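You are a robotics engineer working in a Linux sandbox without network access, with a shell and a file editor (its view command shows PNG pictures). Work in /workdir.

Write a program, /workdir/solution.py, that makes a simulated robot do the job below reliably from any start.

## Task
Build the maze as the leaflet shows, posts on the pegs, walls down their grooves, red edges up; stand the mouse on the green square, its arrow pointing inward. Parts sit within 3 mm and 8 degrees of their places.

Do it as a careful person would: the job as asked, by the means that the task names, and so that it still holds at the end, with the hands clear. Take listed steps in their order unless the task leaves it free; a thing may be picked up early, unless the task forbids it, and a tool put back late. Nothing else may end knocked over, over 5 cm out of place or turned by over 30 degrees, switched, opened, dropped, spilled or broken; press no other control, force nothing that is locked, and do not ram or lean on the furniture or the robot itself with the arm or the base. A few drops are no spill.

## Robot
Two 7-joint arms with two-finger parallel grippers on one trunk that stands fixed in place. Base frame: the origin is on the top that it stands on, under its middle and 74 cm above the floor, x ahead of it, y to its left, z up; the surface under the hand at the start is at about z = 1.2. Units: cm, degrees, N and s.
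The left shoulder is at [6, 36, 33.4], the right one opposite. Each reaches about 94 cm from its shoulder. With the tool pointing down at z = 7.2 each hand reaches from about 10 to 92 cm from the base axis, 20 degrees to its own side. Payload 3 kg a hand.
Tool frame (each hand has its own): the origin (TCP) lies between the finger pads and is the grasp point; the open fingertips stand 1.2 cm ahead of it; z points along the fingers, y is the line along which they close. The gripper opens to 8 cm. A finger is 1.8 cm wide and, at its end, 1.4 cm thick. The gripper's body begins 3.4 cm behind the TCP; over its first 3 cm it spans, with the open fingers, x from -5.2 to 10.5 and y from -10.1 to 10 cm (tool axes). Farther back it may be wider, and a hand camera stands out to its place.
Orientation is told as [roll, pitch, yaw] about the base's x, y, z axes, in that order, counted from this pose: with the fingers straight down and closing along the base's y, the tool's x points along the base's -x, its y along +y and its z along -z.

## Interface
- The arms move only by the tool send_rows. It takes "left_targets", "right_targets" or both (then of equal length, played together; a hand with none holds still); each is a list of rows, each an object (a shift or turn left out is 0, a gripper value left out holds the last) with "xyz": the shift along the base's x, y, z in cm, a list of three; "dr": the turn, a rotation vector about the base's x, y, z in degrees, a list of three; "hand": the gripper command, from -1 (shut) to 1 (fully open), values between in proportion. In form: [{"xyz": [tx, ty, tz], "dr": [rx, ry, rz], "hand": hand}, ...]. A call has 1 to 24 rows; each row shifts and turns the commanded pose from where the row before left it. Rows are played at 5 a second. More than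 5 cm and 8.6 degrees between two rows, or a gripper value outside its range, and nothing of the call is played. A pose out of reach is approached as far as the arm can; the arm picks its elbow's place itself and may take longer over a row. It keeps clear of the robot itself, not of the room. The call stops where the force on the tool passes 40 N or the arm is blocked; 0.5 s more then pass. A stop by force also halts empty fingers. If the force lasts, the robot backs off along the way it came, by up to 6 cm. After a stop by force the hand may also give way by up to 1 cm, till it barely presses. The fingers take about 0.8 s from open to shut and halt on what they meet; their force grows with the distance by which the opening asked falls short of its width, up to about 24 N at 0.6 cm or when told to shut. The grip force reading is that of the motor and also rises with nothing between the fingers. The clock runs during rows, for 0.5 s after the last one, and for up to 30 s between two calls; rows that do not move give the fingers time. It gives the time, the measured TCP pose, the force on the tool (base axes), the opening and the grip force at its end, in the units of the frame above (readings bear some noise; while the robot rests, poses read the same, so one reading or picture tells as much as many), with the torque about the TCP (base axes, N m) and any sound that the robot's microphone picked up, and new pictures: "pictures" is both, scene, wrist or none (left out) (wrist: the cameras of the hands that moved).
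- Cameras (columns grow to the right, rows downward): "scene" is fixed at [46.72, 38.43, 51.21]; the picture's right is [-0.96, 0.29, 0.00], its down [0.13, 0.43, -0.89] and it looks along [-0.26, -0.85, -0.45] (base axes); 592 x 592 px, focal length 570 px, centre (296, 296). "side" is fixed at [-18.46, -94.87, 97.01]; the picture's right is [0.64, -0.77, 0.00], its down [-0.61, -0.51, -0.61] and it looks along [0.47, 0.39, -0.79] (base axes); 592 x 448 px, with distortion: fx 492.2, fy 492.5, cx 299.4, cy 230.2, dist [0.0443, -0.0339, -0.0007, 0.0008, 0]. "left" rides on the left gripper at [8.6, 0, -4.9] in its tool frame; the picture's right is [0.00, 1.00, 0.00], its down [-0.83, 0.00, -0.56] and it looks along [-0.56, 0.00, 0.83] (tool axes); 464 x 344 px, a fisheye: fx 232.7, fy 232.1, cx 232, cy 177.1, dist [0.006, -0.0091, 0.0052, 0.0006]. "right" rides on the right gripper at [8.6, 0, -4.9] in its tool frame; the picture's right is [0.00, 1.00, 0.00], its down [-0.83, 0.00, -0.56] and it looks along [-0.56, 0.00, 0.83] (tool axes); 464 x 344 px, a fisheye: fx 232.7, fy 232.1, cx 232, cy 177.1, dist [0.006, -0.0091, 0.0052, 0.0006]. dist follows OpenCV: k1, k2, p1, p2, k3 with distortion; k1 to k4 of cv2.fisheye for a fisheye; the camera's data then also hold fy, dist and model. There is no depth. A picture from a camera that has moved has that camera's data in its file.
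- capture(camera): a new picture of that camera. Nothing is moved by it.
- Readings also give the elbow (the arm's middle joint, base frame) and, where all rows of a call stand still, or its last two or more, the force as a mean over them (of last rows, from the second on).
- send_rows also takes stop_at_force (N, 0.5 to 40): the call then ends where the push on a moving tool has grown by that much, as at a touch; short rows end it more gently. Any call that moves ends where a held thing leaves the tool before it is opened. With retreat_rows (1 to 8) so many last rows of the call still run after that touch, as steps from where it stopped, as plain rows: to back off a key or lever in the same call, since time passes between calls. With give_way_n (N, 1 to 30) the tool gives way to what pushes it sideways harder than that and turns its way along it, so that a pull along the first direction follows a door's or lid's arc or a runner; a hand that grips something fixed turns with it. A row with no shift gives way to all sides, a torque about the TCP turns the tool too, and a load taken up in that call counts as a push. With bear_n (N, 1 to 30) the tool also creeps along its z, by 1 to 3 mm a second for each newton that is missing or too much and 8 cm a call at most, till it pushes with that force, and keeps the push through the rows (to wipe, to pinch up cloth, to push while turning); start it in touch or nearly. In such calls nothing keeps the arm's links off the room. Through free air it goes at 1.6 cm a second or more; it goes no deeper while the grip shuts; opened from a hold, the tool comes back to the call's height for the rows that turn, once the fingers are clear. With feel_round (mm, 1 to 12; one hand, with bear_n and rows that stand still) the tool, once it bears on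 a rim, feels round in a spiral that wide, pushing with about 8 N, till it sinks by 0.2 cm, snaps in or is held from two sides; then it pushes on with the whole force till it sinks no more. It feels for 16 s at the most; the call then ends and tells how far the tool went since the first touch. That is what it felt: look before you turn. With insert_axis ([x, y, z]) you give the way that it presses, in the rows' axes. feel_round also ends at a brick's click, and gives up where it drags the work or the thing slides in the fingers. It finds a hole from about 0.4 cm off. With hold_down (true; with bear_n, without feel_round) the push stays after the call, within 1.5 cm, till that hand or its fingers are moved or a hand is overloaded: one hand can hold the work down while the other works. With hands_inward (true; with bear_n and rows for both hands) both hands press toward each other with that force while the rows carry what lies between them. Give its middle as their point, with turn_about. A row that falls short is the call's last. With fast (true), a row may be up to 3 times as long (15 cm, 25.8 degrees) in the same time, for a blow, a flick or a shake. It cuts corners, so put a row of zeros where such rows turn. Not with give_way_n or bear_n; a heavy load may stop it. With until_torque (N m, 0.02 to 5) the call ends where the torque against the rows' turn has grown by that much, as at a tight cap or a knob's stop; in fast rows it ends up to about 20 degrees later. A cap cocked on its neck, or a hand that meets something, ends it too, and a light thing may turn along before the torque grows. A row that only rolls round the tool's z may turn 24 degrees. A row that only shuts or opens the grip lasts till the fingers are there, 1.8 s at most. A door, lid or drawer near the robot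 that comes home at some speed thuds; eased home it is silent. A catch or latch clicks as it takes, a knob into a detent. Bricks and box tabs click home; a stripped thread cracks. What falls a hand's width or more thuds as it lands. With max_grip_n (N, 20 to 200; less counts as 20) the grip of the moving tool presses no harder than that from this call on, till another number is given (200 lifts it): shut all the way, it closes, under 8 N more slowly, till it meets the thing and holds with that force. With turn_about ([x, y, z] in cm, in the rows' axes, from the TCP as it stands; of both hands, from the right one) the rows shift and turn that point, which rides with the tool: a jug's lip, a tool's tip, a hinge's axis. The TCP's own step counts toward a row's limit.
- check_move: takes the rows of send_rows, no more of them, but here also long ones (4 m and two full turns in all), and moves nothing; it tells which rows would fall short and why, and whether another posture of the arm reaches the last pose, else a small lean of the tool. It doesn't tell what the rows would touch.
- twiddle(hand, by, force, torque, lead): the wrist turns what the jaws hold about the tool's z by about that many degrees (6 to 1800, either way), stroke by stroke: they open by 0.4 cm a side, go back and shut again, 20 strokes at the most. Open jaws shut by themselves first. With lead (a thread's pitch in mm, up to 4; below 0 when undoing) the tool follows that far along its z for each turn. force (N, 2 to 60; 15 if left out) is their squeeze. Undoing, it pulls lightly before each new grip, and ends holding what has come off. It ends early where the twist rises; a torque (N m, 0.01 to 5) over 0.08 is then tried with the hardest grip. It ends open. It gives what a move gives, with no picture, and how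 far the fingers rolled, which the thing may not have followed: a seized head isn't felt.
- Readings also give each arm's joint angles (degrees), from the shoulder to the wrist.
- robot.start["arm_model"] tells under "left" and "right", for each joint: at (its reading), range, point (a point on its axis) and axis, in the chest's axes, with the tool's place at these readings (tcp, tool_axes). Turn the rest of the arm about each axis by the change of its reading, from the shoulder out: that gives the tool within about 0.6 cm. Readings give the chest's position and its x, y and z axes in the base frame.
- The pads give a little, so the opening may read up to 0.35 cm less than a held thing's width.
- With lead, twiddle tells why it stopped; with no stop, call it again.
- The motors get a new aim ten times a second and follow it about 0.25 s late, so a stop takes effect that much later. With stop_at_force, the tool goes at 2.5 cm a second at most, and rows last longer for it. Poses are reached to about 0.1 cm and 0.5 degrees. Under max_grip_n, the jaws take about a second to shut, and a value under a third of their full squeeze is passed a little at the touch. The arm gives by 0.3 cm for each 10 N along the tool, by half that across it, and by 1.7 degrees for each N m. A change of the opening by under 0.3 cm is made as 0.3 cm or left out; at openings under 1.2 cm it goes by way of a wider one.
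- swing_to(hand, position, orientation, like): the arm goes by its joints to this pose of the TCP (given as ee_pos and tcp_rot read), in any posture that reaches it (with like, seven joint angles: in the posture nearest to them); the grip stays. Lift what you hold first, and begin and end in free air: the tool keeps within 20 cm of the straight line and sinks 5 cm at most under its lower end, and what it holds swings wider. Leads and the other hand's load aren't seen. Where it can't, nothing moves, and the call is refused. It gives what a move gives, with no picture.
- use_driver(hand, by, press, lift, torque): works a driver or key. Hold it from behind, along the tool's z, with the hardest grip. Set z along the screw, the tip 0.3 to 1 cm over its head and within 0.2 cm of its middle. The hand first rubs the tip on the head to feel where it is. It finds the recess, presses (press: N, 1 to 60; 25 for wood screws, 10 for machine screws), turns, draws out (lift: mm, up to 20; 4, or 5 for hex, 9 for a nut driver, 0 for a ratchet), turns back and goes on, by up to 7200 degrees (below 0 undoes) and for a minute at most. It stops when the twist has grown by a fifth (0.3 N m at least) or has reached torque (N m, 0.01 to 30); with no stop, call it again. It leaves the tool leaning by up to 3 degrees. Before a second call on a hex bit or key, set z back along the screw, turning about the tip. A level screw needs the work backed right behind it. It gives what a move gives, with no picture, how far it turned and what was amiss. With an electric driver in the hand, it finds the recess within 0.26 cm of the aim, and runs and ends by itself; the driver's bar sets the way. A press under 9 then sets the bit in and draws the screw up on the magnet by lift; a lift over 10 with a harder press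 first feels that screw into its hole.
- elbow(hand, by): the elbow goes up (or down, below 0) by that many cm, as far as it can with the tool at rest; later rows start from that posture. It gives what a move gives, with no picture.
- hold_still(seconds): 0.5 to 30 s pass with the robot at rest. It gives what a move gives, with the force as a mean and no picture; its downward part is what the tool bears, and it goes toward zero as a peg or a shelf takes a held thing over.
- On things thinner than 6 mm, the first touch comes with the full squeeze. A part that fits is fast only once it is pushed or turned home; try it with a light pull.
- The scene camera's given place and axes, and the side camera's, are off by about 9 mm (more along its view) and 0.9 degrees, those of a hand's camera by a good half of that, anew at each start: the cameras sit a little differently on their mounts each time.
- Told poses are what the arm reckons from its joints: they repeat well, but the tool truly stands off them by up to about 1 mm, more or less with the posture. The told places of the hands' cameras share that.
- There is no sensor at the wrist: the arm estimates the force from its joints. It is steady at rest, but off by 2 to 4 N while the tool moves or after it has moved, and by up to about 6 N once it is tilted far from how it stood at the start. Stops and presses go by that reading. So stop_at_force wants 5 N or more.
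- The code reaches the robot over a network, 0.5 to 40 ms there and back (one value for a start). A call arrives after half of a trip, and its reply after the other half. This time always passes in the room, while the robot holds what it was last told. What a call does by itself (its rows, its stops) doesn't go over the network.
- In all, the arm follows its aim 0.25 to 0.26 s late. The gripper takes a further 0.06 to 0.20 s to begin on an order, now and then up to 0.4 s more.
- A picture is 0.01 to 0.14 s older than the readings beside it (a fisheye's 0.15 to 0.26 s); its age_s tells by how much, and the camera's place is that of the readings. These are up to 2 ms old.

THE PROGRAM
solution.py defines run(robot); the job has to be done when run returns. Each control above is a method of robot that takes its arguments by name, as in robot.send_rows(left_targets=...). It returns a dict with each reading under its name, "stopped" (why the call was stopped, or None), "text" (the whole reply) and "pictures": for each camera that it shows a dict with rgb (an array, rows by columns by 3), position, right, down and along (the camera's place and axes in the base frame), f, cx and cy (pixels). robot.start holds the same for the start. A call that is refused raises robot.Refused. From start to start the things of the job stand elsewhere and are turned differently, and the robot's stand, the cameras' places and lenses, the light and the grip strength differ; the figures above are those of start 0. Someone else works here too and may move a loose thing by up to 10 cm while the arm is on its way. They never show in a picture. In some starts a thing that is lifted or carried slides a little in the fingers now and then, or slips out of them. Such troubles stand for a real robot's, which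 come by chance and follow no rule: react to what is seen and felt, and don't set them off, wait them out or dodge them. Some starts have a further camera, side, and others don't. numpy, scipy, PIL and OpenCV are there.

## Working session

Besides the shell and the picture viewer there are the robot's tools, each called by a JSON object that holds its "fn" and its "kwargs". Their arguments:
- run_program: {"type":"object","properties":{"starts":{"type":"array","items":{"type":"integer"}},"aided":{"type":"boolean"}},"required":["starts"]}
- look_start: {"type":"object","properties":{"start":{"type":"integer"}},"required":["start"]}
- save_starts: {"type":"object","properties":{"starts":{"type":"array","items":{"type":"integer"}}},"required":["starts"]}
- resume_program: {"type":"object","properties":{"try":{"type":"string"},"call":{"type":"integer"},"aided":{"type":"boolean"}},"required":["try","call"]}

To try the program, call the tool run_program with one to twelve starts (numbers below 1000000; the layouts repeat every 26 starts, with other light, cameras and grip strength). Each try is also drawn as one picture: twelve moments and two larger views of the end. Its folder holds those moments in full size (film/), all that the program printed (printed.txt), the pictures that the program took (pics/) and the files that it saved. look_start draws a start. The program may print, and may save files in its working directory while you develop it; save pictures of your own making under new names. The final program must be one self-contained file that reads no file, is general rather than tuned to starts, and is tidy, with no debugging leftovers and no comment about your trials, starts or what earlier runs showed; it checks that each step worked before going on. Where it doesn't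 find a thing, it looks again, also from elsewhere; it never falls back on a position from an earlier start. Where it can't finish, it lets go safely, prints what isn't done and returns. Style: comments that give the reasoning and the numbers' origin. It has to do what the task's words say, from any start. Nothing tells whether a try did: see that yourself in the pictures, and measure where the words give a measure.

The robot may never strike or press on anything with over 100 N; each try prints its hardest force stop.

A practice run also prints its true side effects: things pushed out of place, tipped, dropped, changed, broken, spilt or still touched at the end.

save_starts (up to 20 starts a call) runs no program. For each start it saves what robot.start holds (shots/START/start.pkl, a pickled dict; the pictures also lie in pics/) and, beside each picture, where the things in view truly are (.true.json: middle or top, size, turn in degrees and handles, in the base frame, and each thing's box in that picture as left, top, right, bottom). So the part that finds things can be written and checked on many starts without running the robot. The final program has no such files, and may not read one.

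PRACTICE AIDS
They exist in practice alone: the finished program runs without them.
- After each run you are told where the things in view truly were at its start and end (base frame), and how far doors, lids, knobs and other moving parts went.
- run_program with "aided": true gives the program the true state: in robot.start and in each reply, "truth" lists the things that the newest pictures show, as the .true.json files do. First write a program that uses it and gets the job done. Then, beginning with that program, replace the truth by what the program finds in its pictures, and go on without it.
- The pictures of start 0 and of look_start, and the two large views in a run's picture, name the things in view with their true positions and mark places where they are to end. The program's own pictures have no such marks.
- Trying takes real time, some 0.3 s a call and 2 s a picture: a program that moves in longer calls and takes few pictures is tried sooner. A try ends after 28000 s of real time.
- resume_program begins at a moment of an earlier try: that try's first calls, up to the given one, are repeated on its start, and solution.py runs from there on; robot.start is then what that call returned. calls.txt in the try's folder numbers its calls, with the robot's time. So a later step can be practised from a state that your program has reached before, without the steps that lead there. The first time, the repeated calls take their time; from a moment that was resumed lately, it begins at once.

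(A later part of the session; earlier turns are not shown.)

{"fn": "run_program", "kwargs": {"starts": [1137,1132,1163,1189]}}

```text
start 1137: the program ran to its end; ended at 714 s after 518 calls; force stops 0; side effects: none; picture: runs/060_start1137/film.png
truly, at the start (base frame, cm): maze post middle [18.3, -61.5, 1.8], turned 24.0 degrees; maze post middle [21.1, -4.4, 1.8], turned 58.0 degrees; maze post middle [36.3, -76.4, 1.8], turned 12.0 degrees; maze post middle [10.5, -15.2, 1.8], turned 46.0 degrees; maze post middle [24.4, -73.4, 1.8], turned -80.0 degrees; maze post middle [17.5, -13.1, 1.8], turned 71.0 degrees; maze wall middle [26.0, 17.2, 1.8], turned 130.0 degrees; maze wall middle [18.8, -31.9, 1.8], turned -109.0 degrees; maze wall middle [29.9, -0.6, 1.8], turned -124.0 degrees; maze wall middle [49.3, -60.0, 1.8], turned -95.0 degrees; maze wall middle [4.0, 6.9, 1.8], turned -178.0 degrees; maze wall middle [34.0, -63.6, 1.8], turned 35.0 degrees; maze wall middle [51.3, -1.1, 1.8], turned 51.0 degrees; maze wall middle [20.6, -68.0, 1.8], turned -5.0 degrees; maze wall middle [41.4, 5.2, 1.8], turned 34.0 degrees; robot mouse middle [12.5, -59.1, 1.1], turned 3.0 degrees
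truly, at the end (base frame, cm): maze post middle [41.2, -38.2, 3.0], turned 90.0 degrees; maze post middle [31.6, -28.6, 3.0], turned -5.0 degrees; maze post middle [31.6, -19.0, 3.0], turned -90.0 degrees; maze post middle [41.2, -19.0, 3.0], turned 0.0 degrees; maze post middle [31.6, -38.2, 3.0], turned -92.0 degrees; maze post middle [41.2, -28.6, 3.0], turned 0.0 degrees; maze wall middle [46.1, -38.2, 3.0], turned 0.0 degrees; maze wall middle [22.1, -23.8, 3.0], turned 90.0 degrees; maze wall middle [41.2, -33.5, 3.0], turned -90.0 degrees; maze wall middle [26.8, -19.0, 3.0], turned 0.0 degrees; maze wall middle [22.0, -42.9, 3.0], turned 90.0 degrees; maze wall middle [36.4, -19.0, 3.0], turned 0.0 degrees; maze wall middle [31.6, -43.0, 3.0], turned -90.0 degrees; maze wall middle [22.0, -33.5, 3.0], turned 90.0 degrees; maze wall middle [36.5, -28.7, 3.0], turned 0.0 degrees; robot mouse middle [26.8, -14.1, 2.3], turned -90.0 degrees

start 1132: the program ran to its end; ended at 2450 s after 1283 calls; force stops 0; side effects: none; picture: runs/060_start1132/film.png
truly, at the start (base frame, cm): maze post middle [36.0, -80.8, 1.8], turned -68.0 degrees; maze post middle [26.2, 1.1, 1.8], turned 53.0 degrees; maze post middle [32.4, -62.7, 1.8], turned -133.0 degrees; maze post middle [11.0, -25.2, 1.8], turned -166.0 degrees; maze post middle [38.8, -88.0, 1.8], turned -127.0 degrees; maze post middle [13.3, -15.1, 1.8], turned -154.0 degrees; maze wall middle [19.3, -10.0, 1.8], turned -107.0 degrees; maze wall middle [6.3, -72.9, 1.8], turned -62.0 degrees; maze wall middle [11.1, 4.1, 1.8], turned 11.0 degrees; maze wall middle [17.3, -74.9, 1.8], turned 137.0 degrees; maze wall middle [51.1, -3.2, 1.8], turned -151.0 degrees; maze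 wall middle [55.1, -72.7, 1.8], turned -31.0 degrees; maze wall middle [35.0, -3.8, 1.8], turned -32.0 degrees; maze wall middle [24.3, -73.3, 1.8], turned 100.0 degrees; maze wall middle [44.3, -11.9, 1.8], turned -117.0 degrees; robot mouse middle [15.8, -59.7, 1.1], turned -20.0 degrees
truly, at the end (base frame, cm): maze post middle [31.6, -38.6, 3.0], turned 0.0 degrees; maze post middle [31.6, -48.2, 3.0], turned -1.0 degrees; maze post middle [41.2, -38.6, 3.0], turned 90.0 degrees; maze post middle [41.2, -48.2, 3.0], turned 0.0 degrees; maze post middle [31.6, -29.0, 3.0], turned 180.0 degrees; maze post middle [41.2, -29.0, 3.0], turned -90.0 degrees; maze wall middle [26.7, -29.0, 3.0], turned -180.0 degrees; maze wall middle [22.0, -43.3, 3.0], turned -90.0 degrees; maze wall middle [22.0, -33.8, 3.0], turned 90.0 degrees; maze wall middle [36.4, -29.0, 3.0], turned 180.0 degrees; maze wall middle [72.4, 9.0, 0.5], turned -97.0 degrees; maze wall middle [36.5, -38.7, 3.0], turned 0.0 degrees; maze wall middle [46.0, -48.2, 3.0], turned 0.0 degrees; maze wall middle [31.6, -53.0, 3.0], turned 90.0 degrees; maze wall middle [41.2, -43.4, 3.0], turned 90.0 degrees; robot mouse middle [15.8, -59.7, 1.1], turned -20.0 degrees
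Searching: a wall slipped out of the fingers.
Searching: a wall slipped out of the fingers.
Searching: a wall slipped out of the fingers.
Trying again: a wall is no longer where it was.
Trying again: a wall is no longer where it was.
Trying again: a wall is no longer where it was.
Trying again: a wall is no longer where it was.
Trying again: a wall is no longer where it was.
Trying again: a wall is no longer where it was.
Trying again: a wall is no longer where it was.
Trying again: a wall is no longer where it was.
Trying again: a wall is no longer where it was.
Trying again: a wall is no longer where it was.
Trying again: a wall is no longer where it was.
Trying again: a wall is no longer where it was.
Trying again: a wall is no longer where it was.
Trying again: a wall is no longer where it was.
Trying again: a wall is no longer where it was.
Trying again: a wall is no longer where it was.
Trying again: a wall is no longer where it was.
Not finished: the wall would not go in. Still to be put in: wall at [(3, 0), (4, 0)], mouse at [(0.5, 0.5)]

start 1163: the program ran to its end; ended at 713 s after 513 calls; force stops 0; side effects: none; picture: runs/060_start1163/film.png
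truly, at the start (base frame, cm): maze post middle [18.3, -61.5, 1.8], turned 24.0 degrees; maze post middle [21.1, -4.4, 1.8], turned 58.0 degrees; maze post middle [36.3, -76.4, 1.8], turned 12.0 degrees; maze post middle [10.5, -15.2, 1.8], turned 46.0 degrees; maze post middle [24.4, -73.4, 1.8], turned -80.0 degrees; maze post middle [17.5, -13.1, 1.8], turned 71.0 degrees; maze wall middle [26.0, 17.2, 1.8], turned 130.0 degrees; maze wall middle [18.8, -31.9, 1.8], turned -109.0 degrees; maze wall middle [29.9, -0.6, 1.8], turned -124.0 degrees; maze wall middle [49.3, -60.0, 1.8], turned -95.0 degrees; maze wall middle [4.0, 6.9, 1.8], turned -178.0 degrees; maze wall middle [34.0, -63.6, 1.8], turned 35.0 degrees; maze wall middle [51.3, -1.1, 1.8], turned 51.0 degrees; maze wall middle [20.6, -68.0, 1.8], turned -5.0 degrees; maze wall middle [41.4, 5.2, 1.8], turned 34.0 degrees; robot mouse middle [12.5, -59.1, 1.1], turned 3.0 degrees
truly, at the end (base frame, cm): maze post middle [41.2, -38.2, 3.0], turned 90.0 degrees; maze post middle [31.6, -28.6, 3.0], turned 0.0 degrees; maze post middle [31.6, -19.0, 3.0], turned -89.0 degrees; maze post middle [41.2, -19.0, 3.0], turned 86.0 degrees; maze post middle [31.6, -38.2, 3.0], turned -90.0 degrees; maze post middle [41.2, -28.6, 3.0], turned 0.0 degrees; maze wall middle [46.1, -38.2, 3.0], turned 0.0 degrees; maze wall middle [22.0, -23.8, 3.0], turned 90.0 degrees; maze wall middle [41.2, -33.3, 3.0], turned -90.0 degrees; maze wall middle [26.8, -19.0, 3.0], turned 0.0 degrees; maze wall middle [22.0, -43.0, 3.0], turned 90.0 degrees; maze wall middle [36.4, -18.9, 3.0], turned 0.0 degrees; maze wall middle [31.7, -43.0, 3.0], turned -90.0 degrees; maze wall middle [22.0, -33.3, 3.0], turned 90.0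 degrees; maze wall middle [36.5, -28.6, 3.0], turned 0.0 degrees; robot mouse middle [26.8, -14.2, 2.3], turned -90.0 degrees

start 1189: the program ran to its end; ended at 728 s after 516 calls; force stops 0; side effects: none; picture: runs/060_start1189/film.png
truly, at the start (base frame, cm): maze post middle [18.3, -61.5, 1.8], turned 24.0 degrees; maze post middle [21.1, -4.4, 1.8], turned 58.0 degrees; maze post middle [36.3, -76.4, 1.8], turned 12.0 degrees; maze post middle [10.5, -15.2, 1.8], turned 46.0 degrees; maze post middle [24.4, -73.4, 1.8], turned -80.0 degrees; maze post middle [17.5, -13.1, 1.8], turned 71.0 degrees; maze wall middle [26.0, 17.2, 1.8], turned 130.0 degrees; maze wall middle [18.8, -31.9, 1.8], turned -109.0 degrees; maze wall middle [29.9, -0.6, 1.8], turned -124.0 degrees; maze wall middle [49.3, -60.0, 1.8], turned -95.0 degrees; maze wall middle [4.0, 6.9, 1.8], turned -178.0 degrees; maze wall middle [34.0, -63.6, 1.8], turned 35.0 degrees; maze wall middle [51.3, -1.1, 1.8], turned 51.0 degrees; maze wall middle [20.6, -68.0, 1.8], turned -5.0 degrees; maze wall middle [41.4, 5.2, 1.8], turned 34.0 degrees; robot mouse middle [12.5, -59.1, 1.1], turned 3.0 degrees
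truly, at the end (base frame, cm): maze post middle [41.2, -38.2, 3.0], turned 91.0 degrees; maze post middle [31.6, -38.2, 3.0], turned 0.0 degrees; maze post middle [31.6, -19.0, 3.0], turned -90.0 degrees; maze post middle [41.2, -19.0, 3.0], turned 90.0 degrees; maze post middle [31.6, -28.6, 3.0], turned -90.0 degrees; maze post middle [41.2, -28.6, 3.0], turned -2.0 degrees; maze wall middle [46.1, -38.2, 3.0], turned 0.0 degrees; maze wall middle [22.0, -23.8, 3.0], turned 90.0 degrees; maze wall middle [41.2, -33.4, 3.0], turned -90.0 degrees; maze wall middle [26.9, -19.1, 3.0], turned 0.0 degrees; maze wall middle [22.0, -43.0, 3.0], turned 90.0 degrees; maze wall middle [36.5, -19.1, 3.0], turned 0.0 degrees; maze wall middle [31.6, -43.0, 3.0], turned -90.0 degrees; maze wall middle [22.0, -33.4, 3.0], turned 90.0 degrees; maze wall middle [36.4, -28.6, 3.0], turned -180.0 degrees; robot mouse middle [26.8, -14.2, 2.3], turned -90.0 degrees
```

```bash
cd /workdir && grep -n "LOSS\|FAULT\|PLAN\|again" runs/060_start1132/log.txt | cut -c1-220 | sed -n 25,90p
```

```text
437:  # LOSS a wall slipped out of the fingers [ 38.7  -5.5   7.2  -1.3   2.5 123.7]
443:  # PLAN ('wall', (3, 2), (3, 3)) right wall [39.  -5.9  1.8] ([0.0, 0.0, 2.8], [0.0, 1.0, 0.0], 0, 0, 0) 0.41 direct short 0.0
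448:  # again [-0. -0. -0.  0. -0.  0.] 1.0
474:  # PLAN ('wall', (1, 0), (1, 1)) left wall [19.4 -9.9  1.8] ([0.0, 0.0, 2.8], [0.0, 1.0, 0.0], 0, 0, 0) 1.34 direct short 0.0
482:  # again [-0.    0.   -0.    0.   -0.   -0.01] 1.0
507:  # PLAN ('wall', (3, 1), (4, 1)) right wall [ 24.4 -73.3   1.8] ([0.0, 0.0, 2.8], [0.0, 1.0, 0.0], 12, 0, 0) 1.67 direct short 0.0
517:  # again [-0. -0. -0.  0. -0.  0.] 1.0
542:  # PLAN ('wall', (1, 1), (1, 2)) right wall [ 17.4 -74.9   1.8] ([0.0, 0.0, 2.8], [0.0, 1.0, 0.0], 12, 0, 0) 0.92 direct short 0.0
548:  # again [-0.  0. -0.  0. -0.  0.] 1.0
572:  # PLAN ('wall', (1, 0), (2, 0)) right wall [11.1  4.2  1.8] ([3.9, 0.0, 3.0], [0.0, 1.0, 0.0], 60, 0, 0) 7.27 direct short 2.0
578:  # again [-0.   -0.   -0.    0.   -0.    0.01] 1.0
606:  # PLAN ('wall', (2, 0), (3, 0)) right wall [  6.3 -72.9   1.8] ([1.8, 0.0, 2.8], [0.0, 1.0, 0.0], 12, 0, 0) 3.98 direct short 0.0
613:  # again [-0.   -0.   -0.   -0.   -0.   -0.01] 1.0
645:  # PLAN ('wall', (3, 0), (4, 0)) right wall [52.8 -4.3  0.5] ([3.4, 1.1, 1.8], [0.0, 0.0, 1.0], -16, 0, 0) 5.97 relay
653:  # again [ 0.02 -0.    0.05  0.   -0.47 -0.  ] 0.84
681:  # LOSS a wall slipped out of the fingers [  61.7   -3.4   20.    52.3  -17.2 -138.9]
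703:  # PLAN ('wall', (3, 0), (4, 0)) left wall [68.3  7.8  1.8] ([0.0, 0.0, 2.9], [0.0, 1.0, 0.0], 48, 0, -47) 5.65 relay
712:  # FAULT a wall is no longer where it was
735:  # PLAN ('wall', (3, 0), (4, 0)) right wall [68.3  8.4  1.8] ([3.9, 0.0, 2.8], [0.0, 1.0, 0.0], 36, 0, -45) 6.0 relay
740:  # FAULT a wall is no longer where it was
761:  # PLAN ('wall', (3, 0), (4, 0)) left wall [68.3  8.3  1.8] ([3.9, 0.0, 2.8], [0.0, 1.0, 0.0], 36, 0, -45) 6.88 relay
771:  # FAULT a wall is no longer where it was
795:  # PLAN ('wall', (3, 0), (4, 0)) right wall [68.3  7.9  1.8] ([0.0, 0.0, 2.9], [0.0, 1.0, 0.0], 48, 0, -47) 7.1 relay
801:  # FAULT a wall is no longer where it was
912:  # PLAN ('wall', (3, 0), (4, 0)) left wall [68.2  8.8  1.8] ([0.0, 0.0, 2.9], [0.0, 1.0, 0.0], 48, 0, -47) 6.61 relay
921:  # FAULT a wall is no longer where it was
944:  # PLAN ('wall', (3, 0), (4, 0)) left wall [68.2  7.7  1.8] ([3.9, 0.0, 2.9], [0.0, 1.0, 0.0], 48, 0, -42) 7.62 relay
954:  # FAULT a wall is no longer where it was
1044:  # PLAN ('wall', (3, 0), (4, 0)) left wall [68.2  8.9  1.8] ([1.8, 0.0, 2.9], [0.0, 1.0, 0.0], 48, 8, -42) 7.86 relay
1049:  # FAULT a wall is no longer where it was
1115:  # PLAN ('wall', (3, 0), (4, 0)) right wall [67.5  8.9  1.8] ([-3.0, 0.0, 2.8], [0.0, 1.0, 0.0], -22, -9, -45) 5.46 relay
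1119:  # again [-0.   -0.   -0.   -0.   -0.   -0.04] 0.24
1121:  # FAULT a wall is no longer where it was
1144:  # PLAN ('wall', (3, 0), (4, 0)) right wall [68.3  8.4  1.8] ([3.9, 0.0, 2.8], [0.0, 1.0, 0.0], 36, 14, -46) 7.86 relay
1149:  # FAULT a wall is no longer where it was
1369:  # NO PLAN [('mouse', array([ 15.9, -59.8,   1.1]))]
1388:  # PLAN ('wall', (3, 0), (4, 0)) left wall [68.3  8.3  1.8] ([0.0, 0.0, 2.9], [0.0, 1.0, 0.0], 48, 0, -47) 5.71 relay
1397:  # FAULT a wall is no longer where it was
1420:  # PLAN ('wall', (3, 0), (4, 0)) right wall [68.3  8.4  1.8] ([3.9, 0.0, 2.8], [0.0, 1.0, 0.0], 36, 0, -45) 5.96 relay
1425:  # FAULT a wall is no longer where it was
1445:  # PLAN ('wall', (3, 0), (4, 0)) left wall [68.4  8.4  1.8] ([3.9, 0.0, 2.8], [0.0, 1.0, 0.0], 36, 0, -45) 6.93 relay
1455:  # FAULT a wall is no longer where it was
1479:  # PLAN ('wall', (3, 0), (4, 0)) right wall [68.3  7.9  1.8] ([0.0, 0.0, 2.9], [0.0, 1.0, 0.0], 48, 0, -47) 7.06 relay
1485:  # FAULT a wall is no longer where it was
1515:  # PLAN ('wall', (3, 0), (4, 0)) left wall [68.2  7.8  1.8] ([3.0, 0.0, 2.9], [0.0, 1.0, 0.0], 48, 0, -40) 7.43 relay
1525:  # FAULT a wall is no longer where it was
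1548:  # PLAN ('wall', (3, 0), (4, 0)) right wall [68.3  7.9  1.8] ([3.9, 0.0, 2.8], [0.0, 1.0, 0.0], 36, 14, -46) 7.78 relay
1553:  # FAULT a wall is no longer where it was
1584:  # PLAN ('wall', (3, 0), (4, 0)) left wall [68.3  7.9  1.8] ([1.8, 0.0, 2.9], [0.0, 1.0, 0.0], 48, 8, -42) 8.0 relay
1593:  # FAULT a wall is no longer where it was
1687:  # PLAN ('wall', (3, 0), (4, 0)) right wall [68.2  8.8  1.8] ([3.0, 0.0, 2.9], [0.0, 1.0, 0.0], 48, 0, -40) 8.31 relay
1692:  # FAULT a wall is no longer where it was
```

```bash
cd /workdir && cat src/60_sight.py src/70_survey.py
```

```text
# ---------------------------------------------------------------------------
# Finding things in a picture
# ---------------------------------------------------------------------------

LEVEL = np.array([1, 1, 0.01, 0.01, 0.01, 10])  # how a part that stands on the table may lie off a guess
# The share of its top's edges that makes a part sure; the cap of a wall that lies flat reaches about 0.7.
SURE = {'post': 0.6, 'wall': 0.8, 'mouse': 0.6}


def find_board(view):
    """The board's pose, guessed from its two printed squares and fitted by its edges; or None."""
    (red, green, blue), hue = view.rgb.astype(float).transpose(2, 0, 1), view.tint
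    yellow = (hue < -15) & (green < red) & (blue < 0.35 * green)
    masks = (hue < -40) & (green > 1.2 * red), cv2.dilate(yellow.astype(np.uint8), np.ones((3, 3))) > 0
    starts, goals = ([frame[:3, 3] + FLOOR * Z for frame, length, width in view.patches(mask, FLOOR)
                      if SQUARE < width and length < 3 * SQUARE] for mask in masks)
    eye, across = view.camera[:3, 3], node(*CHEQUERED_CELL) - node(*GREEN_CELL)
    for start, goal in itertools.product(starts, goals):
        # The known distance of the squares makes up for the camera's uncertain height.
        scale = norm(across) / norm(goal - start)
        if abs(scale - 1) < 0.15:
            yaw = np.degrees(np.arctan2(*(goal - start)[1::-1]) - np.arctan2(*across[1::-1]))
            guess = pose(place=eye + ((start + goal) / 2 - eye) * scale - FLOOR * Z) @ turn('z', yaw)
            board, share = fit([view], BOARD_EDGES, guess, [1, 1, 1, 1.5, 1.5, 2], (6, 4, 3, 2, 2), rim_boxes(guess))
            note('board share', share, untwist(board).round(2)) #DEV
            if share > 0.55:
                return board
    return None


def rim_boxes(board):
    return [box_of(slot[0], board @ seat(slot)) for slot in RIM]


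def fit_standing(view, kind, guess, blockers):
    """The pose of a part that stands near guess, and the share of its top's edges that agree."""
    return fit([view], TOP_EDGES[kind], guess, LEVEL, (max(2, 0.35 * view.scale(guess)), 2, 2), blockers)


def outline(kind, frame, margin=0.0):
    """Points round the top of a part."""
    half_x, half_y = np.add(HALF[kind], margin)
    return apply(frame, [(x * half_x, y * half_y, TALL[kind]) for x in (-1, -0.5, 0, 0.5, 1) for y in (-1, 1)])


def guess_standing(view, reds, floor):
    """Red patches of a cap's size, and red marks beside a blue patch, as (kind, poses to try)."""
    noses = [frame for frame, length, width in view.patches(view.blues, floor + 0.5) if 1.5 < width and length < 8]
    for frame, length, width in view.patches(reds, floor + TALL['mouse']):
        for nose in noses:
            if 0.7 < width and length < 2.8 and 1.2 < apart(frame, nose) < 3.6:
                yaw = np.degrees(np.arctan2(*(nose - frame)[1::-1, 3]))
                yield 'mouse', [flat(*frame[:2, 3], yaw + more, floor) @ shift(x=-BLOCK_AT) for more in (0, -20, 20)]
    for frame, length, width in view.patches(reds, floor + HEIGHT):
        frame = shift(z=floor) @ frame
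        blur = 2 / view.scale(frame)
        if 7 < length < 9.5 + blur and width < 1.7 + blur:
            yield 'wall', [frame]
        elif 1.0 < width and length < 2.4 + blur:
            yield 'post', [frame @ turn('z', yaw) for yaw in (0, 30, 60)]  # too small for its patch to tell its turn


def find_standing(view, floor, wanted, blockers, caps):
    """The parts that stand on a floor, in full view at places that are wanted, as
    (kind, pose). The red of caps, which are known to be something else, is left out."""
    reds, found = view.reds.copy(), []
    reds[reds > 0] = ~view.covered(np.argwhere(reds)[:, ::-1], caps, 0.25)
    for kind, guesses in guess_standing(view, reds, floor):
        # The mouse's arrow, or a piece of a wall's cap, must not pass for a post.
        taken = Boxes(box_of(*each) for each in found).distance(guesses[0][:3, 3] + Z) < 0.3
        margin = 0.3 if kind == 'post' else -1.0 if kind == 'mouse' else -0.3
        if not taken and wanted(guesses[0][:3, 3]) and view.shows(outline(kind, guesses[0], margin), blockers).all():
            frame, share = max((fit_standing(view, kind, guess, blockers) for guess in guesses),
                               key=lambda result: result[1])
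            note('  seen', kind, frame[:3, 3].round(2), round(yaw_of(frame), 1), round(share, 2)) #DEV
            if share > SURE[kind]:
                found.append((kind, frame))
    return found


def find_leaflet(view, board):
    """The leaflet's frame, from where its sides stand out against the wood; or None."""
    guess = board @ shift(x=LEAFLET_FOOT)
    lean, across, up = turn('y', LEAFLET_LEAN), np.arange(-32, 32, 0.2), np.linspace(2, 12, 11)
    pixels = view.project(apply(guess @ lean, [[(0, y, z) for y in across] for z in up]))
    red, _, blue = view.sample(view.rgb, pixels).astype(float).transpose(2, 0, 1)
    paper = np.median(blue / (red + 1), 0)  # white, grey and black have twice the wood's share of blue
    span, rim = round(2 * LEAFLET_HALF / 0.2), 8
    step = np.convolve(paper, np.repeat([1, -1], rim), 'same')
    start = rim + np.argmax(step[rim:-span - rim] - step[span + rim:-rim])
    guess = guess @ shift(y=across[start] + LEAFLET_HALF)
    edges = moved(np.concatenate([edge(side * LEAFLET_HALF, Z, np.linspace(1, 13, 25), side, -X, NONE, PALE)
                                  for side in (Y, -Y)]), lean)
    frame, share = fit([view], edges, guess, [1, 1, 0.01, 0.01, 0.01, 1], (6, 4, 2, 2), rim_boxes(board))
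    note('leaflet', untwist(inv(board) @ frame).round(2), round(share, 2)) #DEV
    return frame if share > 0.5 else None


def fit_held(view, held, tool):
    """The pose of a held part in the frame of the tool that holds it, the share of
    its edges that agree, and whether it has slid.

    The pads leave it free only to slide along them and to swivel between them. A free fit
    always agrees a little better, so it counts only if it is good, clearly better and clearly elsewhere."""
    upright = held.grip.upright
    edges, top = (moved(each[held.kind], held.expected) for each in (ALL_EDGES if upright else FALLEN_EDGES, TOP_EDGES))
    fingers = finger_boxes(tool, held.width)

    def fit_from(start, coarse, fine):
        if upright:
            start, _ = fit([view], top, start, coarse, (10, 6, 4), fingers)
        return fit([view], edges, start, fine, (4, 3, 2, 2) if upright else (8, 6, 4, 3, 2), fingers)

    firm, share = fit_from(tool, *[(0.15, 0.1, 0.15, 0.3, 0.3, 0.3)] * 2)
    starts = [shift(z=-drop) @ tool @ turn('y', swivel) for drop in (0, 0.6, 1.2) for swivel in (0, -10, 10)]
    if held.kind == 'wall' and share < 0.6:  # its long sides alone reach about that, wherever it is along them
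        starts += [pose(place=along * (tool @ held.expected)[:3, 0]) @ tool
                   for along in (-2.4, -1.6, -0.8, 0.8, 1.6, 2.4)]
    free, free_share = max((fit_from(start, (0.5, 0.1, 0.5, 0.3, 5, 0.3), (0.3, 0.1, 0.3, 0.3, 5, 0.3))
                            for start in starts),
                           key=lambda result: result[1])
    corners = outline(held.kind, held.expected)
    slid = (free_share > max(share + 0.15, (SURE[held.kind] - 0.1) * upright)
            and norm(view.project(apply(free, corners)) - view.project(apply(firm, corners))).max() > 2)
    note('held', untwist(inv(tool @ held.expected) @ (free if slid else firm) @ held.expected).round(2), round(share, 2), round(free_share, 2), 'SLID' * int(slid)) #DEV
    return inv(tool) @ (free if slid else firm) @ held.expected, free_share if slid else share, slid


# ---------------------------------------------------------------------------
# Finding parts that have fallen
# ---------------------------------------------------------------------------

def strange(view, known):
    """For every second row and column: 1 where an unknown part shows, -1 where the
    table or the board does, and 0 where that is unclear or one of the known boxes shows.

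    Upward faces are bright and neutral, with 1.5 to 1.7 times the wood's share of blue;
    upright faces are dim and take on the wood's colour; the board is under a quarter as bright as the wood."""
    red, _, blue = view.colours[:, ::2, ::2]
    hue, lit = view.tint[::2, ::2], view.lit[::2, ::2] > 0
    wood = lit & (blue < 0.7 * red) & (red > 40) & (np.abs(hue) < 10)
    if wood.sum() < 300:
        wood = lit & (hue > 20)
        blue = blue / 0.55
    else:
        blue = blue / np.median(blue[wood] / red[wood])
    bright = np.percentile(red[wood], 70) if wood.any() else 140
    signs = -1.0 * ((blue < 1.17 * red) | (blue < 0.55 * bright) | (hue < -15))
    signs[((blue > 1.38 * red) & (blue > bright) & (hue > -15)) | (view.reds | view.blues)[::2, ::2] > 0] = 1
    signs = cv2.morphologyEx(signs, cv2.MORPH_CLOSE, np.ones((3, 3))) * lit  # over a post's dark groove
    signs[signs != 0] *= ~view.covered(2 * np.argwhere(signs)[:, ::-1], view.hand() + known, 0.2)
    return signs.astype(np.float32)


def faces(low, high):
    """Rows of a point on a box's faces and its normal, which is as long as its share of the area."""
    middle, half, rows = np.add(high, low) / 2, np.subtract(high, low) / 2, []
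    for axis, sign in itertools.product(range(3), (1, -1)):
        counts = np.where(np.arange(3) == axis, 1, np.ceil(half / 0.4)).astype(int)
        grid, normal = (np.array(list(np.ndindex(*counts))) * 2 + 1 - counts) * half / counts, sign * np.eye(3)[axis]
        rows += [np.r_[middle + point + half * normal, normal * 4 * half.prod() / half[axis] / len(grid)]
                 for point in grid]
    return np.array(rows)


def skin(kind):
    """The same for a part. Of the mouse, only the bare circuit board and the block have
    any area: its wheels are black."""
    half_x, half_y = WALL_BODY if kind == 'wall' else HALF[kind][0], HALF[kind][1]
    if kind != 'mouse':
        return faces((-half_x, -half_y, 0), (half_x, half_y, HEIGHT))
    plate = faces((-half_x, -PLATE[0][1], PLATE_FACES[0]), (half_x, PLATE[0][1], PLATE_FACES[1]))
    bare = ((np.abs(plate[:, 1]) < np.interp(plate[:, 0], *np.transpose(PLATE)))
            & ((plate[:, 0] > BLOCK_AT + BLOCK_HALF) | (plate[:, 5] < 0)))
    block = faces((BLOCK_AT - BLOCK_HALF, -BLOCK_HALF, PLATE_FACES[1]), (BLOCK_AT + BLOCK_HALF, BLOCK_HALF, TALL[kind]))
    wheels = faces(AXLE - (0.8, half_y, AXLE[2]), AXLE + (0.8, half_y, AXLE[2])) * np.repeat([1, 0], 3)
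    return np.vstack([plate[bare], block[(block[:, 4] == 0) & (block[:, 5] >= 0)], wheels])


def cover(views, signs, kind, seed, things):
    """The pose near seed in which a part covers most of what is strange in these pictures and
    least of the table, and that area. The best poses of each round, shaken ever less, make the next."""
    points, normals = np.hsplit(skin(kind) - (0, 0, TALL[kind] / 2, 0, 0, 0), 2)
    maps = [cv2.GaussianBlur(each, (0, 0), 0.8) for each in signs]

    def areas(turns, middles):
        placed, facing = points @ turns.transpose(0, 2, 1) + middles[:, None], normals @ turns.transpose(0, 2, 1)
        total = 0
        for view, image in zip(views, maps):
            rays = view.camera[:3, 3] - placed
            seen = np.maximum((facing * rays).sum(-1) / norm(rays), 0)
            total = total + (seen * view.sample(image, view.project(placed) / 2)).sum(1) / len(views)
        # It rests on the table or on something, within nothing, and within half a wall's length of seed.
        heights = np.minimum(things.distance(placed[:, ::5]), placed[:, ::5, 2]).min(1)
        return total - 3 * np.abs(heights) - 3 * np.maximum(norm(middles - seed) - 4, 0)

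    dice, count = np.random.default_rng(0), 400
    leans = dice.normal(0, 30, (count, 2)) * (dice.random((count, 2)) < 0.4)
    leans[:, 0] += dice.choice((0, 90, 180), count, p=(0.2, 0.4, 0.4) if kind == 'mouse' else (0.15, 0.85, 0))
    turns = Rotation.from_euler('xyz', np.c_[leans, dice.uniform(0, 360, count)], degrees=True)
    middles = seed + dice.normal(0, 1, (count, 3))
    for shake in np.geomspace(1, 0.05, 16):
        best = np.repeat(np.argsort(-areas(turns.as_matrix(), middles))[:20], 8)
        turns = Rotation.from_rotvec(dice.normal(0, 14 * shake, (len(best), 3)), degrees=True) * turns[best]
        middles = middles[best] + dice.normal(0, 0.7 * shake, (len(best), 3))
    area = areas(turns.as_matrix(), middles)
    return pose(turns[area.argmax()].as_matrix(), middles[area.argmax()]) @ shift(z=-TALL[kind] / 2), area.max()


def fit_fallen(views, kind, guess, blockers, leeway):
    """The pose of a part that lies about at guess, and the share of its edges that agree.
    One that lies flat can only shift and turn on its floor; any other by about leeway in cm."""
    up = np.abs(guess[2, :3]) > 0.9999
    spread = np.r_[np.where(up, 0.01, 0.5), np.where(up, 6, 0.01)] if up.any() else np.repeat([leeway, 15 * leeway], 3)
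    return fit(views, FALLEN_EDGES[kind], guess, spread, (4, 3, 2, 2), blockers)


def find_fallen(views, seed, floor, things, blockers):
    """The part that lies at seed, as (kind, pose); or None. The first of things is the board."""
    blockers = things[1:] + blockers
    signs = [strange(view, blockers) for view in views]
    near = Boxes(box for box in things if Boxes([box]).distance(seed) < 9)
    round_seed = seed + np.mgrid[-2:2:9j, -2:2:9j, 0:0:1j].reshape(3, 9, 9).T
    blue = np.mean([view.sample(view.blues[::2, ::2] * each, view.project(round_seed) / 2)
                    for view, each in zip(views, signs)])
    kinds = ['mouse'] if blue > 0.05 else ['post', 'wall']
    (guess, area), kind = max(((cover(views, signs, kind, seed, near), kind) for kind in kinds),
                              key=lambda result: result[0][1])
    # Only the edges tell top from foot and nose from tail. Most parts come to lie flat, so that is believed sooner.
    results, pivot = [], PLATE_FACES[0] if kind == 'mouse' else HEIGHT / 2
    for end in [guess] + [guess @ shift(z=pivot) @ turn(axis, 180) @ shift(z=-pivot)
                          for axis in ('xyz' if kind == 'mouse' else 'x')]:
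        results.append(fit_fallen(views, kind, end, blockers, 0.4))
        frame, share = fit_fallen(views, kind, laid_flat(kind, end, floor), blockers, 0.4)
        results.append((frame, share + 0.06))
    frame, share = max(results, key=lambda result: result[1])
    note('fallen', kind, middle_of(kind, frame).round(2), frame[2, :3].round(2), 'area', round(area, 1), 'shares', [round(float(each), 2) for _, each in results]) #DEV
    return (kind, frame) if area > 1.2 and share > 0.45 else None


# ---------------------------------------------------------------------------
# Getting to know the bench
# ---------------------------------------------------------------------------

ALOFT = FLOOR + HEIGHT + 4  # a hand that is not at work on the table stays this high
LOOK_DOWN = pose(np.array([Y, X, -Z]).T)  # a camera that looks straight down, as it does from an unturned hand
< truncated lines 249-255 >
...lf.arms = [Arm(robot, 'right'), Arm(robot, 'left')]
        self.room = Room(self.arms)
        self.sightings = []  # (arm, its tool's pose, the board's pose in its camera's frame)
        self.hints = []      # places where a part was last, before it fell or vanished

    def other(self, arm):
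        return self.arms[arm is self.arms[0]]

    def space(self, arm, without=()):
        """The arm's free space once the other arm is parked."""
        return Space(self.room, arm, self.room.parked(self.other(arm)), without)

    def travel(self, arm, postures):
        """Swings to the nearest of these postures that there is a way to."""
        space = Space(self.room, arm, self.other(arm).joints)
        goals = sorted(postures, key=lambda goal: norm(goal - arm.joints))
        for attempt in range(6):
            # The robot may refuse a leg that seems clear: then another goal is tried, and a roundabout way.
            freedom = 0.05 if arm.held and attempt < 4 else 0
            goal, detour = goals[5 * attempt % len(goals)], attempt // 2 % 2 * attempt
            way = space.route(arm.joints, goal, arm.shape(), detour, freedom)
            if way and all(map(arm.swing, way)):
                return
        raise Failed(f'no clear way for the {arm.side} arm')

    def is_parked(self, arm):
        return np.abs(arm.joints - self.room.parked(arm)).max() < 12

    def park(self, arm):
        if not self.is_parked(arm):
            self.travel(arm, [self.room.parked(arm)])

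    def go(self, arm, postures):
        self.park(self.other(arm))
        self.travel(arm, postures)

    def outlooks(self, arm, point, distance, headings=range(0, 360, 30), leans=(0, 17, 34)):
        """The ways to look down at a point, as (cost, the tool's pose, postures), best first."""
        space, found = self.space(arm), []
        for heading, lean in itertools.product(headings, leans):
            tool = flat(*point[:2], heading) @ turn('y', -lean) @ shift(z=distance) @ LOOK_DOWN @ inv(arm.mount)
            cost, postures = space.descent([tool], arm.shape(), least=ALOFT)
            if cost < np.inf:
                found.append((cost + lean / 30 + norm(postures - arm.joints).min() / 100, tool, postures))
        return sorted(found, key=lambda option: option[0])

    def look_from(self, arm, postures):
        if arm.held is None and arm.opening > 4:
            arm.jaws(2)  # open fingers hide more
        self.go(arm, postures)
        return arm.look()

    # -- the board and the cameras --

    def locate_board(self):
        """Looks along the bench till the board shows."""
        for arm in self.arms:
            # Up and back is away from the leaflet and the wall behind it, wherever they are.
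            x, _, z = arm.tool[:3, 3]
            arm.move(shift(x=min(50 - x, 0), z=max(38 - z, 0)) @ arm.tool, 4)
        right, left = self.arms
        for arm, y in ((right, -25), (right, -45), (right, 0), (left, 25), (left, 0)):
            for _, _, postures in self.outlooks(arm, (BOARD_AHEAD, y), 48)[:1]:
                with contextlib.suppress(Failed):
                    view = self.look_from(arm, postures)
                    self.room.board = find_board(view)
                if self.room.board is not None:
                    self.record(arm, view, self.room.board)
                    return arm
        raise Failed('the board is not to be seen')

    def record(self, arm, view, board):
        """Takes in a sighting of the board and works out anew where the board is and how the cameras sit."""
        self.sightings.append((arm, view.tool, inv(view.camera) @ board))
        guess = self.room.board

        def unpack(x):
            return (flat(guess[0, 3] + x[0], guess[1, 3] + x[1], yaw_of(guess) + x[2]),
                    {each: each.told_mount @ twist(six) for each, six in zip(self.arms, x[3:].reshape(2, 6))})

        def misses(x):
            # Told poses agree to about 0.04 cm and 0.1 degrees; a mount is off by about 0.6 cm and 0.6 degrees.
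            found, mounts = unpack(x)
            return np.concatenate([untwist(inv(found) @ tool @ mounts[each] @ seen) / np.repeat([0.04, 0.1], 3)
                                   for each, tool, seen in self.sightings] + [x[3:] / 0.6])

        start = np.concatenate([np.zeros(3)] + [untwist(inv(each.told_mount) @ each.mount) for each in self.arms])
        result = least_squares(misses, start, loss='soft_l1', f_scale=2)
        self.room.board, mounts = unpack(result.x)
        note('adjust', untwist(self.room.board).round(3), result.x[3:].round(3), result.fun[-18:-12].round(1)) #DEV
        for each in self.arms:
            each.mount = mounts[each]
        view.mount = arm.mount

    def calibrated(self, arm):
        return sum(each is arm for each, _, _ in self.sightings) >= 3

    def calibrate(self, arm):
        """Three sightings of the board with the hand turned well apart fix a camera's mount."""
        tried = [tool for each, tool, _ in self.sightings if each is arm]
        while not self.calibrated(arm):
            middle = self.room.board[:2, 3]
            nearer = (arm.shoulder[:2] - middle) * max(1 - 65 / norm(arm.shoulder[:2] - middle), 0)
            leans = (17, 34) if tried else (0, 17)
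            options = [(tool, postures) for _, tool, postures in self.outlooks(arm, middle + nearer, 32, leans=leans)
                       if all(norm(untwist(inv(old) @ tool)[3:]) > 55 for old in tried)]
            if not options:
                raise Failed(f'the {arm.side} camera cannot be calibrated')
            tried.append(options[0][0])
            with contextlib.suppress(Failed):
                view = self.look_from(arm, options[0][1])
                board = find_board(view)
                if board is None:
                    board = self.sight_board(arm, view, reach=6)
                if board is not None:
                    self.record(arm, view, board)

    def sight_board(self, arm, view, reach=3, near=np.eye(4)):
        """The board's pose as this picture shows it, best around a place on the board; or None."""
        blockers = self.room.blockers(arm) + self.room.things()[1:]
        spread = np.repeat([0.1, 0.15], 3) * reach / 3
        frame, share = fit([view], moved(BOARD_EDGES, inv(near)), self.room.board @ near,
                           spread, (reach, 3, 2, 2), blockers)
        note('sight board', round(share, 2), untwist(inv(self.room.board @ near) @ frame).round(3)) #DEV
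        return frame @ inv(near) if share > 0.55 else None

    def locate_leaflet(self, arm):
        point = self.room.board[:2, 3] + (12, 0)
        for _, _, postures in self.outlooks(arm, point, 40, headings=(0, -20, 20), leans=(34,)):
            with contextlib.suppress(Failed):
                view = self.look_from(arm, postures)
                board = self.sight_board(arm, view)
                if board is not None:
                    self.record(arm, view, board)
                self.room.leaflet = find_leaflet(view, self.room.board)
            if self.room.leaflet is not None:
                return

    # -- the loose parts --

    def observe(self, arm, view):
        """Brings the list of standing loose parts up to date with a picture."""
        room, eye, blockers = self.room, view.camera[:3, 3], self.room.blockers(arm)
        built = Boxes(box_of(slot[0], room.board @ seat(slot)) for slot in RIM + room.built)

        def steep(point):  # the steeper the view, the better it tells a place
            return norm(point[:2] - eye[:2]) < 1.5 * eye[2]

        def free_floor(point):
            return steep(point) and room.on_board(point) and built.distance(point + Z) > 0.7

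        found = find_standing(view, 0, lambda point: steep(point) and room.on_table(point), blockers, room.caps())
        if self.missing():
            found += find_standing(view, FLOOR, free_floor, blockers, room.caps())
        unseen = [part for part in room.loose if part.standing]
        for kind, frame in found:
            distance = norm(frame[:3, 3] - eye)
            # Two parts cannot overlap, so a wall that does is the known one, shifted along its length.
            known = [part for part in unseen if part.kind == kind and (
                apart(part.frame, frame) < 1.5
                or Boxes(solids(kind, frame)).distance(apply(part.frame, CLOUD[kind])).min() < -0.4)]
            if not known:
                room.loose.append(Loose(kind, frame, distance))
                note('new', kind, frame[:3, 3].round(1), round(yaw_of(frame))) #DEV
                continue
            part = known[0]
            unseen.remove(part)
            if distance < part.seen_from + 5 or apart(part.frame, frame) > distance / 40:
                part.frame, part.seen_from = nearest_alike(kind, frame, part.frame), distance
        for part in unseen:
            # Even in a glare its top keeps a tint of over 10.
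            marks = apply(part.frame, [(BLOCK_AT * (part.kind == 'mouse'), y, TALL[part.kind]) for y in (-0.5, 0, 0.5)])
            if (steep(part.middle)
                    and view.shows(outline(part.kind, part.frame), blockers + room.things([part])[1:]).all()
                    and view.sample(view.tint, view.project(marks)[None]).max() < 10):
                self.lose(part)

    def lose(self, part):
        note('gone', part.kind, part.middle.round(1)) #DEV
        self.room.loose.remove(part)
        self.hints.append(part.middle)

    def missing(self):
        """How many of the parts still needed are not known to be anywhere."""
        needed = [slot[0] for step in LEAFLET for slot in step if slot not in self.room.built]
        known = [part.kind for part in self.room.loose] + [arm.held.kind for arm in self.arms if arm.held]
        return sum(max(needed.count(kind) - known.count(kind), 0) for kind in HALF)

    def handicap(self, arm):
        """What it costs to get an arm ready."""
        return 0.6 * (not self.is_parked(self.other(arm))) + 0.8 * (not self.calibrated(arm))

    def looks_at(self, point, distance):
        """Pictures of a point from above, the handiest first, each from well off the others; as (arm, view)."""
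        options = [(cost + self.handicap(arm), arm, tool, postures) for arm in self.arms
                   for cost, tool, postures in self.outlooks(arm, point, distance)]
        eyes, faults = [], 0
        for _, arm, tool, postures in sorted(options, key=lambda option: option[0]):
            eye = (tool @ arm.mount)[:3, 3]
            if faults < 3 and all(norm(eye - other) > 0.4 * distance for other in eyes):
                eyes.append(eye)
                try:
                    self.calibrate(arm)
                    view = self.look_from(arm, postures)
                except Failed:
                    faults += 1
                    continue
                board = self.sight_board(arm, view) if distance > 35 else None
                if board is not None:
                    self.record(arm, view, board)
                self.observe(arm, view)
                yield arm, view

    def oddities(self, view, blockers):
        """The places on the bench where a picture shows something unknown of a part's size, the largest first."""
        room, eye = self.room, view.camera[:3, 3]
        signs = strange(view, room.things()[1:] + blockers)
        found = []
        for frame, length, width in view.patches(np.kron(signs > 0, np.ones((2, 2))), FLOOR + 0.6):
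            point = frame[:3, 3] + (FLOOR + 0.6) * Z
            if (0.6 < width < 9 and 1.2 < length < 16 and norm(point[:2] - eye[:2]) < eye[2]
                    and (room.on_table(point) or room.on_board(point)) and room.off_feet(point) > -0.9):
                found.append((length * width, point))
        return [point for _, point in sorted(found, key=lambda each: -each[0])]

    def inspect(self, point):
        """Finds out what lies at a place, from up to four sides."""
        views = []
        for arm, view in itertools.islice(self.looks_at(point, 21), 4):
            if not views:
                near = [odd for odd in self.oddities(view, self.room.blockers(arm)) if norm(odd - point) < 5]
                if not near or not self.missing():
                    return
                point = near[0]
            views.append(view)
        if len(views) > 1:
            dump('fallen', views, point, self.room.floor(point), self.room.things(), self.room.fixtures()) #DEV
            found = find_fallen(views, point, self.room.floor(point), self.room.things(), self.room.fixtures())
            if found:
                self.room.loose.append(Loose(*found))

    def search(self):
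        """Looks over the bench till all parts are found: at the hints, to either side of the board, and then
        wherever least has shown so far. Where there are hints, it also follows up what may be a fallen part."""
        room = self.room
        hints, self.hints, inspected = self.hints, [], []
        grid = apply(room.board, list(itertools.product(range(-32, 33, 4), range(-56, 57, 4), [TALL['mouse']])))
        grid = np.array([point for point in grid
                         if (room.on_table(point) or room.on_board(point)) and room.off_feet(point) > 0])
        places = [(point, 30) for point in hints] + [(apply(room.board, side * Y), 42) for side in (-33, 33)]
        doubt = np.ones(len(grid))
        for point, distance in places + [(None, 36)] * 6 + [(None, 28)] * 20:
            if not self.missing():
                break
            if point is None:
                near = norm(grid[:, None] - grid) < distance / 3
                best = np.argmax(near @ doubt)
                point = grid[best]
                doubt[near[best]] *= 0.6  # or a place that cannot be seen would be chosen for ever
            for arm, view in itertools.islice(self.looks_at(point, distance), 1):
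                # The nearer a place that shows, the less likely a part is overlooked there.
                blockers, ranges = room.blockers(arm), norm(grid - view.camera[:3, 3])
                doubt *= np.where(view.shows(grid, blockers + room.things()), np.minimum(ranges / 60, 1) ** 3, 1)
                note('search', point.round(), distance, 'missing', self.missing(), 'doubt', doubt.sum().round(1)) #DEV
                if hints:
                    self.follow_up(view, blockers, inspected)
        self.hints = []

    def follow_up(self, view, blockers, inspected):
        """Inspects a picture's oddities, each twice at the most: one patch may be two parts that touch."""
        def visits(point):
            return sum(norm(point - old) < 2 for old in inspected)

        for _ in range(3):
            point = min(self.oddities(view, blockers), key=visits, default=None) if self.missing() else None
            if point is not None and visits(point) < 2:
                inspected.append(point)
                self.inspect(point)
```

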